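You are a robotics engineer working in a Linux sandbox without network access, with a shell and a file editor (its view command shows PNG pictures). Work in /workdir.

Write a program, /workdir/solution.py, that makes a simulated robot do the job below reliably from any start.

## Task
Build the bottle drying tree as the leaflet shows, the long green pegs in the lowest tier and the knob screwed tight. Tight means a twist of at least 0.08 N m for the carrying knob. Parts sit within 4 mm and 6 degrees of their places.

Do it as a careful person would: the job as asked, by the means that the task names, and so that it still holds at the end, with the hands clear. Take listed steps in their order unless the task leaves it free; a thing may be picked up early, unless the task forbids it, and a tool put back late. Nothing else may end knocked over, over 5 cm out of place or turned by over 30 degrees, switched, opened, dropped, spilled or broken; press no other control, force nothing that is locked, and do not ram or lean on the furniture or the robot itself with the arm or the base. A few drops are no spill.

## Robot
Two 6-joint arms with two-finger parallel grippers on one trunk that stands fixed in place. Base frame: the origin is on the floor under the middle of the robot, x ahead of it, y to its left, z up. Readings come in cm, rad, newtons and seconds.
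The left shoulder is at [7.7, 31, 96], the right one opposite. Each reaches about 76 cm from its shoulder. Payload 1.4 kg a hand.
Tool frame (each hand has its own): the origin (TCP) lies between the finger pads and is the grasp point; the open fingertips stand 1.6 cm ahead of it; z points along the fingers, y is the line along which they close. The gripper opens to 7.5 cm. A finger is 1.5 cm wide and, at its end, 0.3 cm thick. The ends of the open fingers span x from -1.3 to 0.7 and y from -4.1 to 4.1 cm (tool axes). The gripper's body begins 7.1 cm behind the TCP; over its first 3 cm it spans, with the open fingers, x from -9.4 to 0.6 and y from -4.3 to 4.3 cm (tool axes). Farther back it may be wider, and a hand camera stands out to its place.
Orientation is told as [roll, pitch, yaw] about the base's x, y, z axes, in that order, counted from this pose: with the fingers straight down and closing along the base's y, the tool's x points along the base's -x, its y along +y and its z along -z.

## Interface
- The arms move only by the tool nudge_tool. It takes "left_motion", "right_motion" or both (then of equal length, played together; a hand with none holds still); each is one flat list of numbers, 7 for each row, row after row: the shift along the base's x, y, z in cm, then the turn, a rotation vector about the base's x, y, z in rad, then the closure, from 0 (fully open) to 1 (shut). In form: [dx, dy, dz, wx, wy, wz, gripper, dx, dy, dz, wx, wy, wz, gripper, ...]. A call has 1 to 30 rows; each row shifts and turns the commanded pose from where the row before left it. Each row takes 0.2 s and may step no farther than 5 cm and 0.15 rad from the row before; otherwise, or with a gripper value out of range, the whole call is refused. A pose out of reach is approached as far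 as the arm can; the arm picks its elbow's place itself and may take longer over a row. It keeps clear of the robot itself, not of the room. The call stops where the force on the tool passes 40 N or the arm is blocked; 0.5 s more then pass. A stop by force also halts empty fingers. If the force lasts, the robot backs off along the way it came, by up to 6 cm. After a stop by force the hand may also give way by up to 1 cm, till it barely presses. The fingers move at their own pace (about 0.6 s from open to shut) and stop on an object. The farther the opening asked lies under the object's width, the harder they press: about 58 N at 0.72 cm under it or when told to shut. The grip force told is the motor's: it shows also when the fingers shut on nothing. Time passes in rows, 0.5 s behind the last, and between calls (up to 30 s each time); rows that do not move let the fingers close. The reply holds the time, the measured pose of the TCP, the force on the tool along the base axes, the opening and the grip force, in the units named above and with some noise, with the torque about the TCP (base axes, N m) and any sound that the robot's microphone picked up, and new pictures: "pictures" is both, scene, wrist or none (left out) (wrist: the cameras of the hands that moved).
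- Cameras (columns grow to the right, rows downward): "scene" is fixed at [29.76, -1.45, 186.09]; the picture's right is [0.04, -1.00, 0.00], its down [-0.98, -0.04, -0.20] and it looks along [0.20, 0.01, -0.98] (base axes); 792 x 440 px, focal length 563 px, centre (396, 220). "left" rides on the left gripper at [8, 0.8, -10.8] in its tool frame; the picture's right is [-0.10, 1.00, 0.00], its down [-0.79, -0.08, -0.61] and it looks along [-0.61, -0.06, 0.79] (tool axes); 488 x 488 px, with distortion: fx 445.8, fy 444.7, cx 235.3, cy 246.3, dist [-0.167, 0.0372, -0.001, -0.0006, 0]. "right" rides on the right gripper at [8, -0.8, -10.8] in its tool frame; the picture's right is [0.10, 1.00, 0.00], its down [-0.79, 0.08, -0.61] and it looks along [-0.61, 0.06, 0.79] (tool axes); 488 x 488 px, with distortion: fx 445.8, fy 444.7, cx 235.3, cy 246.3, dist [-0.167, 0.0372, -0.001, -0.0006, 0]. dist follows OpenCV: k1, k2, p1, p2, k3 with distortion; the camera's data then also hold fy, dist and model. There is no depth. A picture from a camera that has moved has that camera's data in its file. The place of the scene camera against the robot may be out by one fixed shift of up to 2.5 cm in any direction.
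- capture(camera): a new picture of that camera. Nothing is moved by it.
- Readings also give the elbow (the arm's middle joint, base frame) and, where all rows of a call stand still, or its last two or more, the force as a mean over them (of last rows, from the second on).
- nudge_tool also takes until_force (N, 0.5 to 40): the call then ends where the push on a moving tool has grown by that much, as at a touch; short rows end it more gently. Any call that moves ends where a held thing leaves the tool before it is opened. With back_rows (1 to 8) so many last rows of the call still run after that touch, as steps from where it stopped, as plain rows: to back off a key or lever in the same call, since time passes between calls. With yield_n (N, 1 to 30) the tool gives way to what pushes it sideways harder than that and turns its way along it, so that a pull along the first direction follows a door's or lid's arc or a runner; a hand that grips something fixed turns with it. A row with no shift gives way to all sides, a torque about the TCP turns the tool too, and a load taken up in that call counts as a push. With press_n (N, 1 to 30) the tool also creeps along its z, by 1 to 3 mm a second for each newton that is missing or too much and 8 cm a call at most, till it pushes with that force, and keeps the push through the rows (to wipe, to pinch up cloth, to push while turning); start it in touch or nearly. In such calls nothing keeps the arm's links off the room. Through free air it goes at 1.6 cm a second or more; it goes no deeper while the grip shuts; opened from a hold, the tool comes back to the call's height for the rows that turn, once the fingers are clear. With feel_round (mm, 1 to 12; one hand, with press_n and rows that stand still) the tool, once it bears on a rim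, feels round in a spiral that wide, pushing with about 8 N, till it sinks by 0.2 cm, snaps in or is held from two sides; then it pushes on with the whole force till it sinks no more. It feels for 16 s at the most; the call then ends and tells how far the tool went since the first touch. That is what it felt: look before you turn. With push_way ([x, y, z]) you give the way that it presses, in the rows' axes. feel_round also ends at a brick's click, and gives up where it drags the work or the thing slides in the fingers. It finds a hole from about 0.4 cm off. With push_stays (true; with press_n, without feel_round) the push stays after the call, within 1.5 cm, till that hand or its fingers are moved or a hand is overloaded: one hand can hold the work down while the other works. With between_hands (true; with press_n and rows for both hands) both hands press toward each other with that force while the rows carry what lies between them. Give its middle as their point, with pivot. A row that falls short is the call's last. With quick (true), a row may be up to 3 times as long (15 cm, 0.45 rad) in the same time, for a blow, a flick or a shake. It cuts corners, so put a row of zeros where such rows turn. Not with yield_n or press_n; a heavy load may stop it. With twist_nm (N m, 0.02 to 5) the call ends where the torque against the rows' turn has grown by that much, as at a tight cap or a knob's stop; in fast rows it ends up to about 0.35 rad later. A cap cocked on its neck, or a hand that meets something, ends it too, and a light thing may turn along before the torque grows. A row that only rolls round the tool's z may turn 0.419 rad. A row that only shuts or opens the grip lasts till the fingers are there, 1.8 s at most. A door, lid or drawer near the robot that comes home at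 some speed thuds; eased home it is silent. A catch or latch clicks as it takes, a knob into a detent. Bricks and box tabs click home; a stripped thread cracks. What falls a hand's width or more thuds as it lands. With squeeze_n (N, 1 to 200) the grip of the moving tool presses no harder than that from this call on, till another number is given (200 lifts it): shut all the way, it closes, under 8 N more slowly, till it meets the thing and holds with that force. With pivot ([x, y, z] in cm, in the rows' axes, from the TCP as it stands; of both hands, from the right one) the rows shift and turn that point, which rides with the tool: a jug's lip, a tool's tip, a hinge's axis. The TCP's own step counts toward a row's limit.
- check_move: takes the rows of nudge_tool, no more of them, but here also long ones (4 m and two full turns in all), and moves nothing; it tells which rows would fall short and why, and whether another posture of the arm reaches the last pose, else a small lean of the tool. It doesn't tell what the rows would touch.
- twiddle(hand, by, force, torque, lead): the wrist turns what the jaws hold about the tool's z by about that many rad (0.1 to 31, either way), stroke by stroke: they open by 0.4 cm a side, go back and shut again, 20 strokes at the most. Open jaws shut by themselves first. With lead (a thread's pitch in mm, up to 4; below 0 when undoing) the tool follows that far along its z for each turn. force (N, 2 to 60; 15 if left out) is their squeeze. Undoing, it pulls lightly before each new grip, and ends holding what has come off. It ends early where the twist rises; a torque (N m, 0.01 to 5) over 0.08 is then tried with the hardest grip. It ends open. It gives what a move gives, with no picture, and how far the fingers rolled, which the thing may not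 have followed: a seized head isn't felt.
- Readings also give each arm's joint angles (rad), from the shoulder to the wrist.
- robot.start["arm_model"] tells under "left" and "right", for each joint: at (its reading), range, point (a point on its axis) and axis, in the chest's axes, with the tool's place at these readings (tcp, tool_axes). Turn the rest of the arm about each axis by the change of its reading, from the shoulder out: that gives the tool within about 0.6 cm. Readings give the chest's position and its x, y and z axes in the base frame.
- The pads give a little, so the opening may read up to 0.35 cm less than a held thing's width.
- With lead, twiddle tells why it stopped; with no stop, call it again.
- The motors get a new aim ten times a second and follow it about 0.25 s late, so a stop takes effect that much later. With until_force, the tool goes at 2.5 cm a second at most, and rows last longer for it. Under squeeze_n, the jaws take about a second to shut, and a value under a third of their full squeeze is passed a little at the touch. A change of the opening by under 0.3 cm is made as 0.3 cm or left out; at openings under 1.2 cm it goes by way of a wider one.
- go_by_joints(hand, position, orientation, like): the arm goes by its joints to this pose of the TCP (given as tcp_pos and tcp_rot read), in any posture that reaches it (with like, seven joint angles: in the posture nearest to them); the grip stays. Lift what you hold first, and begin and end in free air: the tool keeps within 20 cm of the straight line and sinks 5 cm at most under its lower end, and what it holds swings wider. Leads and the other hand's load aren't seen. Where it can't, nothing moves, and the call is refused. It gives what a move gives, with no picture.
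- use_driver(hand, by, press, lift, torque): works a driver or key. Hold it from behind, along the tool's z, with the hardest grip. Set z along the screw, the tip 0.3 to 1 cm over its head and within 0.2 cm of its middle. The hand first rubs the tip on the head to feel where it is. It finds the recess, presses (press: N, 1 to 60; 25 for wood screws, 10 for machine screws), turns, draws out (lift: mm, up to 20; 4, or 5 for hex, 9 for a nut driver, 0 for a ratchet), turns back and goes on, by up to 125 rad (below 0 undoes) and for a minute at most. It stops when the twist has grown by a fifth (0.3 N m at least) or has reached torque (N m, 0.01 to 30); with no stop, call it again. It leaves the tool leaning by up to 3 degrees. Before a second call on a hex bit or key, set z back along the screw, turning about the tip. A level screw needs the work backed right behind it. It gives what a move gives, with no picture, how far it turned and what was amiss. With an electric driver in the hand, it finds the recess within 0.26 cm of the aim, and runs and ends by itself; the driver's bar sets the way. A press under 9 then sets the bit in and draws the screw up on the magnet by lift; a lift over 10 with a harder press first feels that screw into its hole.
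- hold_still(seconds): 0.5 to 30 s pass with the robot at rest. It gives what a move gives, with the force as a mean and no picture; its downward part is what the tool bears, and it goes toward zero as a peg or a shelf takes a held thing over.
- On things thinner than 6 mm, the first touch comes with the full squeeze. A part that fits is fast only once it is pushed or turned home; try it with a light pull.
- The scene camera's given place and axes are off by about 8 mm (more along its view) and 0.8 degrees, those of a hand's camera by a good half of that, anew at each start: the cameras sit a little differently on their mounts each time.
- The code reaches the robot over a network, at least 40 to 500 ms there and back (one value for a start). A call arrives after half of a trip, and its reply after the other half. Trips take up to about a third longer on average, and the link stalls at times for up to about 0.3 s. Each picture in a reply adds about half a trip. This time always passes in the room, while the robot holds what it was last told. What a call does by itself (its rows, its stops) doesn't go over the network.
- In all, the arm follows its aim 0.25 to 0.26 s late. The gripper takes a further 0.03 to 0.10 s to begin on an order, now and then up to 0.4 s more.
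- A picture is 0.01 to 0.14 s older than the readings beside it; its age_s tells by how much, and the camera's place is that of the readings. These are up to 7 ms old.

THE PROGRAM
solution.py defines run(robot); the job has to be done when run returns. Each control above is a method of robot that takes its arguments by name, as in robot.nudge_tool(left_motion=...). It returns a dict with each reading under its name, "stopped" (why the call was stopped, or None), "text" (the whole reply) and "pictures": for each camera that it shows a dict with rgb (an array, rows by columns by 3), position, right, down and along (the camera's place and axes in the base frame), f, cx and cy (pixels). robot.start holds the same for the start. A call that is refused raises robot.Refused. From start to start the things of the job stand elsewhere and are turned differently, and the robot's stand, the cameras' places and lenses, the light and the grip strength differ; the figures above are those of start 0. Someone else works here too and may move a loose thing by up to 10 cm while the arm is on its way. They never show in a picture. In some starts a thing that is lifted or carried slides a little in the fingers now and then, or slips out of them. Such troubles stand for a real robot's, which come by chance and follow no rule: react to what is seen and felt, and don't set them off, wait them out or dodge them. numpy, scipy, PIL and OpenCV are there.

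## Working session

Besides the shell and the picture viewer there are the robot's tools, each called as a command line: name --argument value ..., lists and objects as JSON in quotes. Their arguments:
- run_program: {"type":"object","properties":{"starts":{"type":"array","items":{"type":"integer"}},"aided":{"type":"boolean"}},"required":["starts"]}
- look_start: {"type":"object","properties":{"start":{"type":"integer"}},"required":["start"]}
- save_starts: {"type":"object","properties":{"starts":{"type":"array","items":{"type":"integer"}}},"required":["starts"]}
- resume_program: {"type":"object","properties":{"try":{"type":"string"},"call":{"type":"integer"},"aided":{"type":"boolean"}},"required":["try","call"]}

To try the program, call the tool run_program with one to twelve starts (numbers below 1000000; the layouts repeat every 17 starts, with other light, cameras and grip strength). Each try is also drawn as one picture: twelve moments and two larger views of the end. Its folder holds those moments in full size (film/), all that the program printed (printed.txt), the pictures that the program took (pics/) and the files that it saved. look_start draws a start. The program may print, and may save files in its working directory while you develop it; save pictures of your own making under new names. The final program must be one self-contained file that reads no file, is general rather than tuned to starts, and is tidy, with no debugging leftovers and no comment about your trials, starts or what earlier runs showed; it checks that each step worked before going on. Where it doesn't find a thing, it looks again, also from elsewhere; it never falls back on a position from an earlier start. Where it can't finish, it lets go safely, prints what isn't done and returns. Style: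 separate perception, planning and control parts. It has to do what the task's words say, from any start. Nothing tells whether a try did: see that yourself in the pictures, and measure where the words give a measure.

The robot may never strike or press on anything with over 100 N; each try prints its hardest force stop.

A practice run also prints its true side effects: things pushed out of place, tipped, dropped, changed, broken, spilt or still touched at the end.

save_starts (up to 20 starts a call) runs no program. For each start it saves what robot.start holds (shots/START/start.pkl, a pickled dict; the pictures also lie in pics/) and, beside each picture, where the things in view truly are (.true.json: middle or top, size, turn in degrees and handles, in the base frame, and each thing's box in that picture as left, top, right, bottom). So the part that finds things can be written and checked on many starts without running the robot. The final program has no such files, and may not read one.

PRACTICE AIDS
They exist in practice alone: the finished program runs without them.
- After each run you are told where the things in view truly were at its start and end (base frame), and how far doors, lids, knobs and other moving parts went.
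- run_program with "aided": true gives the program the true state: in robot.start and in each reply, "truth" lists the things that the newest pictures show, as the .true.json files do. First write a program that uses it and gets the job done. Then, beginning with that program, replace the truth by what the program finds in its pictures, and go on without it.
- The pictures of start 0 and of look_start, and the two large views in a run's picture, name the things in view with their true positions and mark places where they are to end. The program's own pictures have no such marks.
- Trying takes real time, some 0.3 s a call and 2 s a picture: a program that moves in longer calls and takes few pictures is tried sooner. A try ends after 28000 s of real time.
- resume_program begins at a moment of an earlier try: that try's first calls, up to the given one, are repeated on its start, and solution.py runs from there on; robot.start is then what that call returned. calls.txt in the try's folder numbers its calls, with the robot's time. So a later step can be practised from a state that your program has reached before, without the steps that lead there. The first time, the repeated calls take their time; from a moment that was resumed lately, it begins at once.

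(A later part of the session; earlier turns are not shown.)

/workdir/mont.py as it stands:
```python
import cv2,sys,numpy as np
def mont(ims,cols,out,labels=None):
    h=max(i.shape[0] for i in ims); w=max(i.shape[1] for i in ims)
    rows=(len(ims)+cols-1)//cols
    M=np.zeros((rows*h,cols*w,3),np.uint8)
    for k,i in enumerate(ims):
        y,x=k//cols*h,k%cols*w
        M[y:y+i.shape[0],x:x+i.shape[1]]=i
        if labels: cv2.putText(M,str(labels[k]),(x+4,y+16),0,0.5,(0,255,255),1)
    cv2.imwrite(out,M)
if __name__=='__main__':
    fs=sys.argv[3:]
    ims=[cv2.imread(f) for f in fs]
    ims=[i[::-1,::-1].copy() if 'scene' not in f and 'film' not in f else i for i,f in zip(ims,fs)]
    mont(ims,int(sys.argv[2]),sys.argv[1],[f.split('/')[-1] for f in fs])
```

View /workdir/v/a.png

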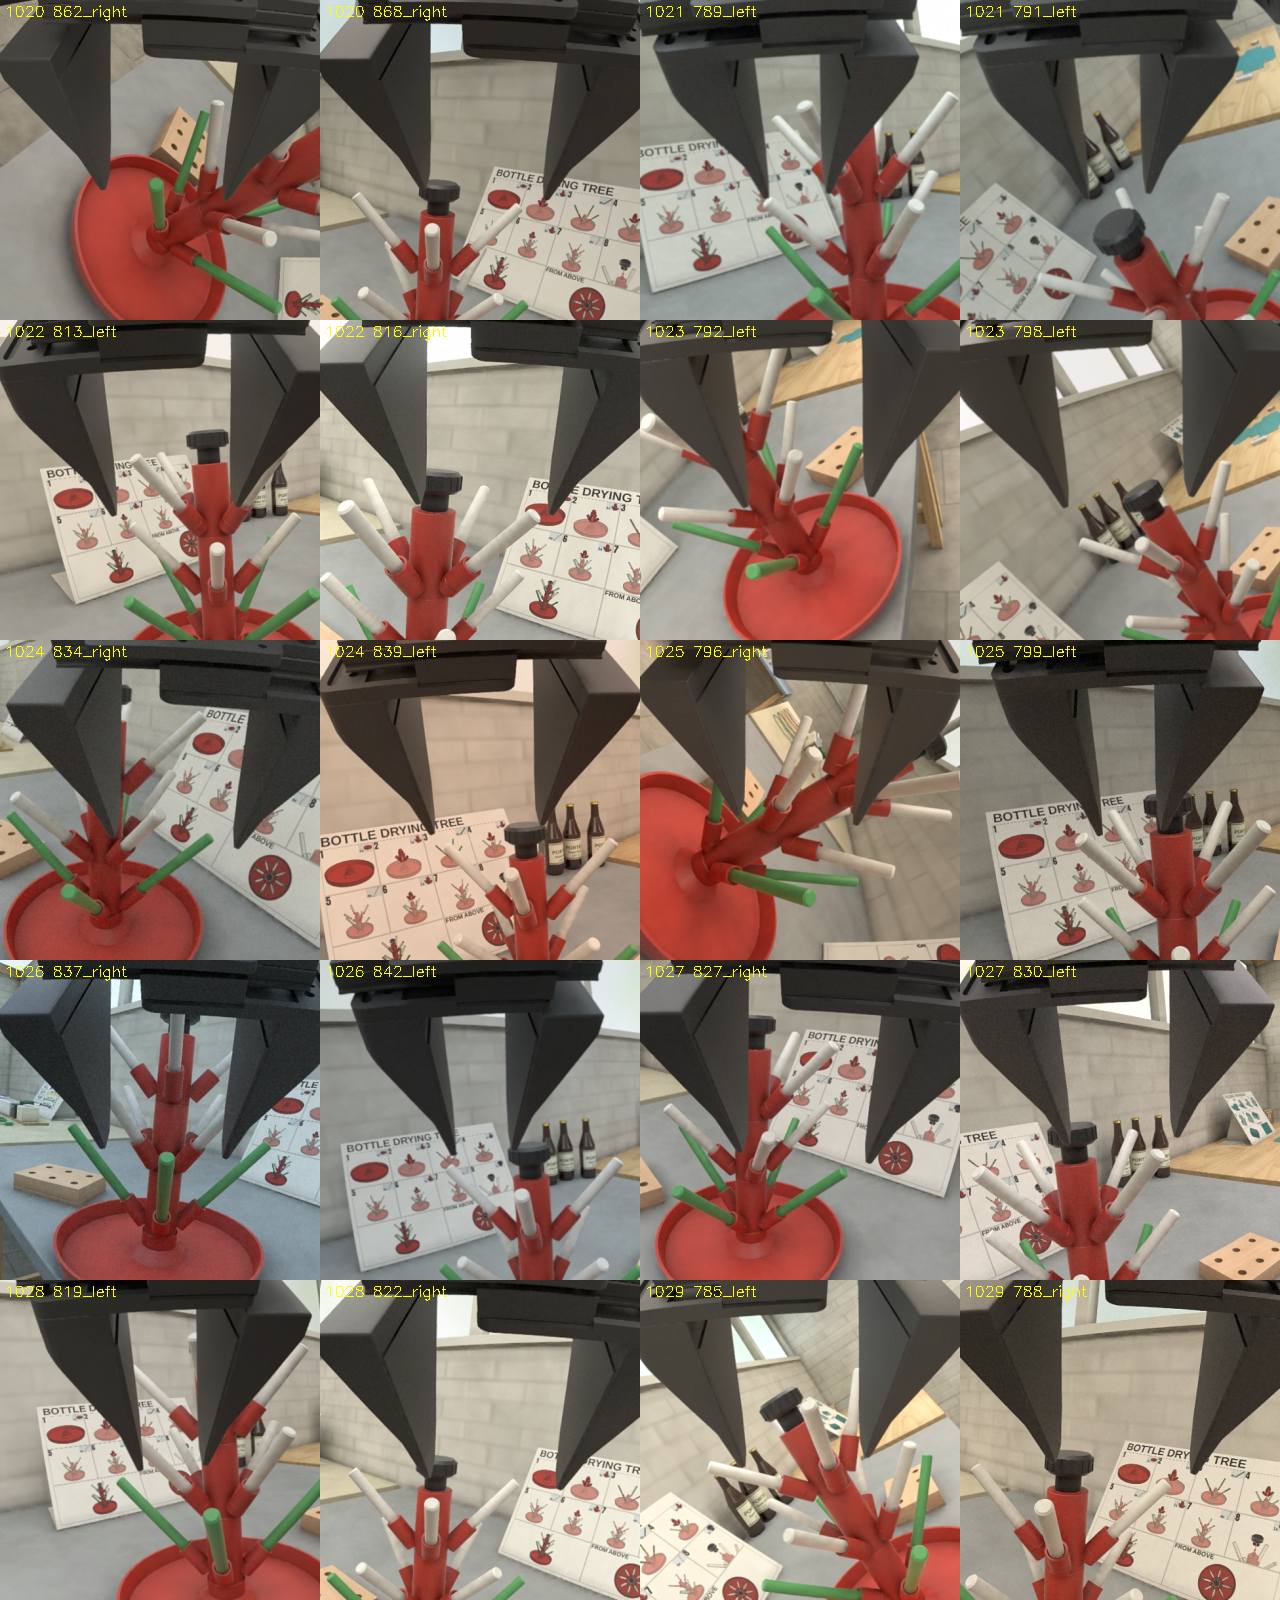

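```bash
cd /workdir && for s in 1020 1024 1026 1028; do echo == $s; cat runs/038_start$s/printed.txt; done; head -5 runs/038_start1020/calls.txt | cut -c1-300; grep -ilE "thud|crack|sound|left the|slip" runs/038_*/calls.txt; cat where.py; cat ov.py; ls runs/038_start1020/film
```

```text
== 1020
Setback: the tier is not seen where it was
The knob has been turned home with a twist of 0.24 N m.
The tree is built and the knob is tight.
== 1024
Setback: the green has missed its seat
The knob has been turned home with a twist of 0.28 N m.
The tree is built and the knob is tight.
== 1026
Setback: the tier has missed its seat
Setback: the white sticks in the mouth of its seat
The knob has been turned home with a twist of 0.26 N m.
The tree is built and the knob is tight.
== 1028
Setback: the top tier is not seen where it was
Setback: the tier is not seen where it was
The knob has been turned home with a twist of 0.19 N m.
The tree is built and the knob is tight.
1 2.4 s nudge_tool
2 4.9 s nudge_tool
3 5.1 s capture
4 16.0 s nudge_tool
5 16.2 s capture
import sys,glob,cv2,numpy as np,json
from mont import mont
def show(run,p):
    fs=sorted(glob.glob(f'runs/{run}/pics/*.png'),key=lambda f:int(f.split('/')[-1].split('_')[0])); k=max(i for i,f in enumerate(fs) if 'scene' in f); out=[]
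    for f in fs[k+1:]:
        c=json.load(open(f[:-3]+'json')); c=c.get('camera',c) if isinstance(c.get('camera'),dict) else c
        v=np.array([c['right'],c['down'],c['along']])@(np.array(p)-c['position'])
        u=cv2.projectPoints(v[None],np.zeros(3),np.zeros(3),np.array([[c['f'],0,c['cx']],[0,c['fy'],c['cy']],[0,0,1.]]),np.array(c['dist']))[0].ravel()
        if v[2]>0 and (u>0).all() and (u<488).all():
            im=cv2.imread(f); cv2.circle(im,tuple(u.astype(int)),34,(255,0,255),2); out.append((cv2.resize(im[::-1,::-1],(260,260)),run[-4:]+' '+f.split('/')[-1][:-4]))
    return out
if __name__=='__main__':
    o=sum((show(a.split(':')[0],[float(x) for x in a.split(':')[1].split(',')]) for a in sys.argv[1:]),[])
    mont([a for a,b in o],min(6,len(o)),'v/a.png',[b for a,b in o])
import sys,pickle,cv2,numpy as np
from mont import mont
def one(run,c,k=1,only=None,marks=True):
    im=cv2.imread(f'{run}/ov/{c:03d}.jpg'); M=pickle.load(open(f'{run}/ov/{c:03d}.pkl','rb')); hand=im.shape[0]==im.shape[1]
    im=(255*(im/255.)**0.75).astype(np.uint8); im=cv2.resize(im,None,fx=k,fy=k,interpolation=cv2.INTER_CUBIC); U=[]
    for n,ok,uv in M:
        if only and any(o in n for o in only): U.append(uv)
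        for p in uv if marks else (): cv2.circle(im,tuple((((p+0.5)*k-0.5)*16).astype(int)),10 if k<2 else 14,(0,255,0) if ok else (255,128,0),-1,cv2.LINE_AA,4)
    if U:
        U=np.vstack(U); a=np.maximum((U.min(0)-15)*k,0).astype(int); b=((U.max(0)+15)*k).astype(int); im=im[a[1]:b[1],a[0]:b[0]]
    return im[::-1,::-1].copy() if hand else im
if __name__=='__main__':
    import glob
    run=glob.glob('runs/'+sys.argv[1]+'*')[0]; k=float(sys.argv[2]); only=[a for a in sys.argv[3:] if not a.isdigit() and a!='-']; cs=[int(a) for a in sys.argv[3:] if a.isdigit()]
    ims=[one(run,c,k,only,'-' not in sys.argv) for c in cs]; mont(ims,max(1,min(len(ims),1650//max(i.shape[1] for i in ims))),'v/a.png',cs)
00_0s.png
01_205s.png
02_605s.png
03_1106s.png
04_1480s.png
05_1622s.png
06_1702s.png
07_1781s.png
08_1848s.png
09_1901s.png
10_1941s.png
11_2009s.png
```

View /workdir/runs/038_start1028/film.png

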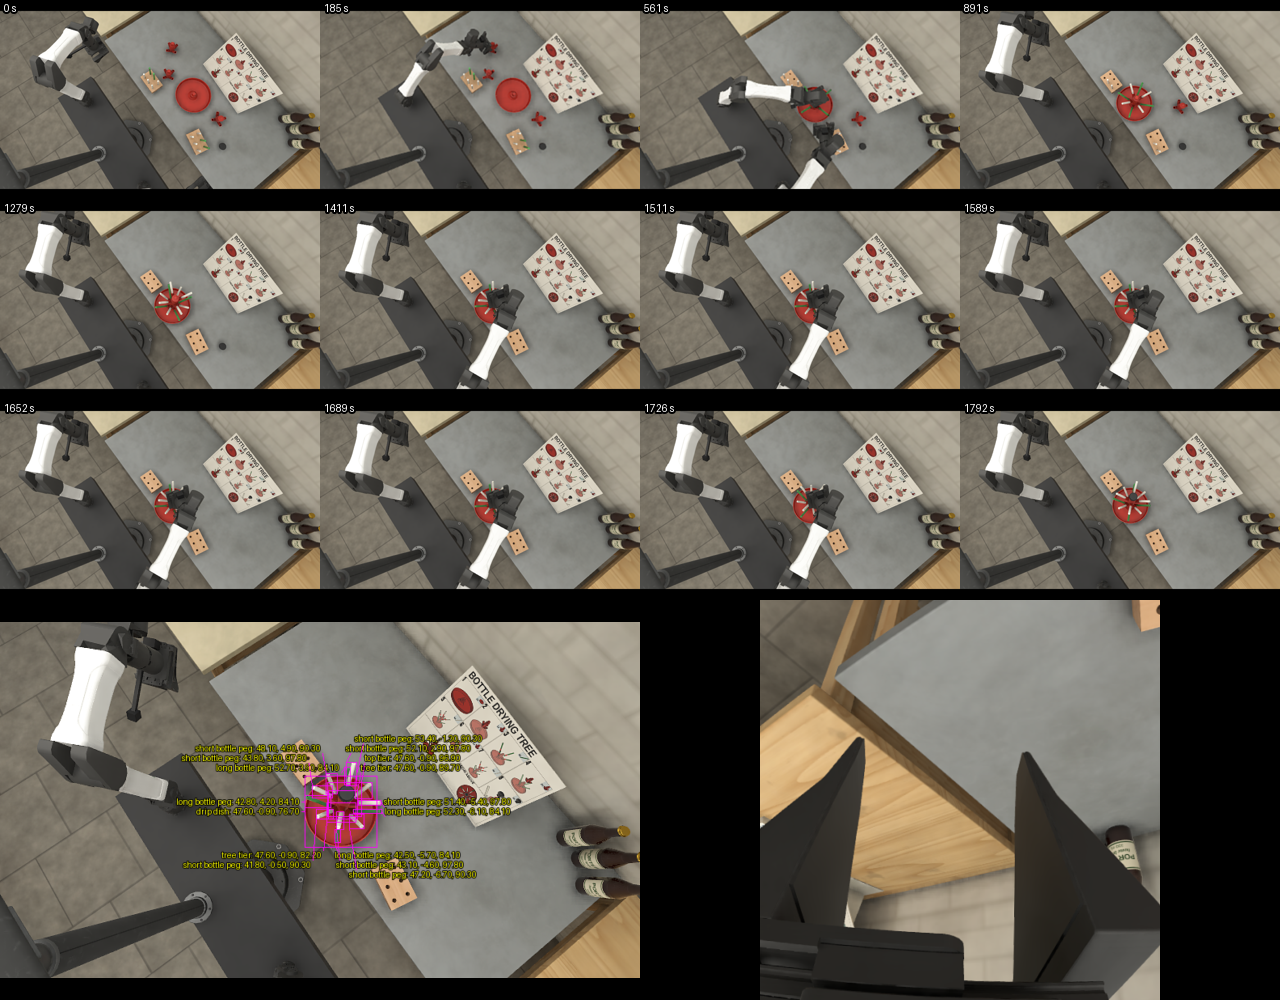

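```bash
cd /workdir && cat > sc.py <<'E'
import sys,glob,cv2,numpy as np
from mont import mont
for n,run in enumerate(sys.argv[1:]):
    fs=sorted(glob.glob(f'runs/{run}/pics/*scene.png'),key=lambda f:int(f.split('/')[-1].split('_')[0]))
    fs=[f for f in fs if int(f.split('/')[-1].split('_')[0])<680][:32]
    ims=[cv2.resize(cv2.imread(f)[70:330,110:660],(400,189),interpolation=cv2.INTER_AREA) for f in fs]
    mont(ims,4,f'v/s{n}.png',[run[-4:]+' '+f.split('/')[-1][:-10] for f in fs])
E
python3 sc.py 038_start1020 038_start1028 038_start1024 038_start1026
```

```text
(no output)
```

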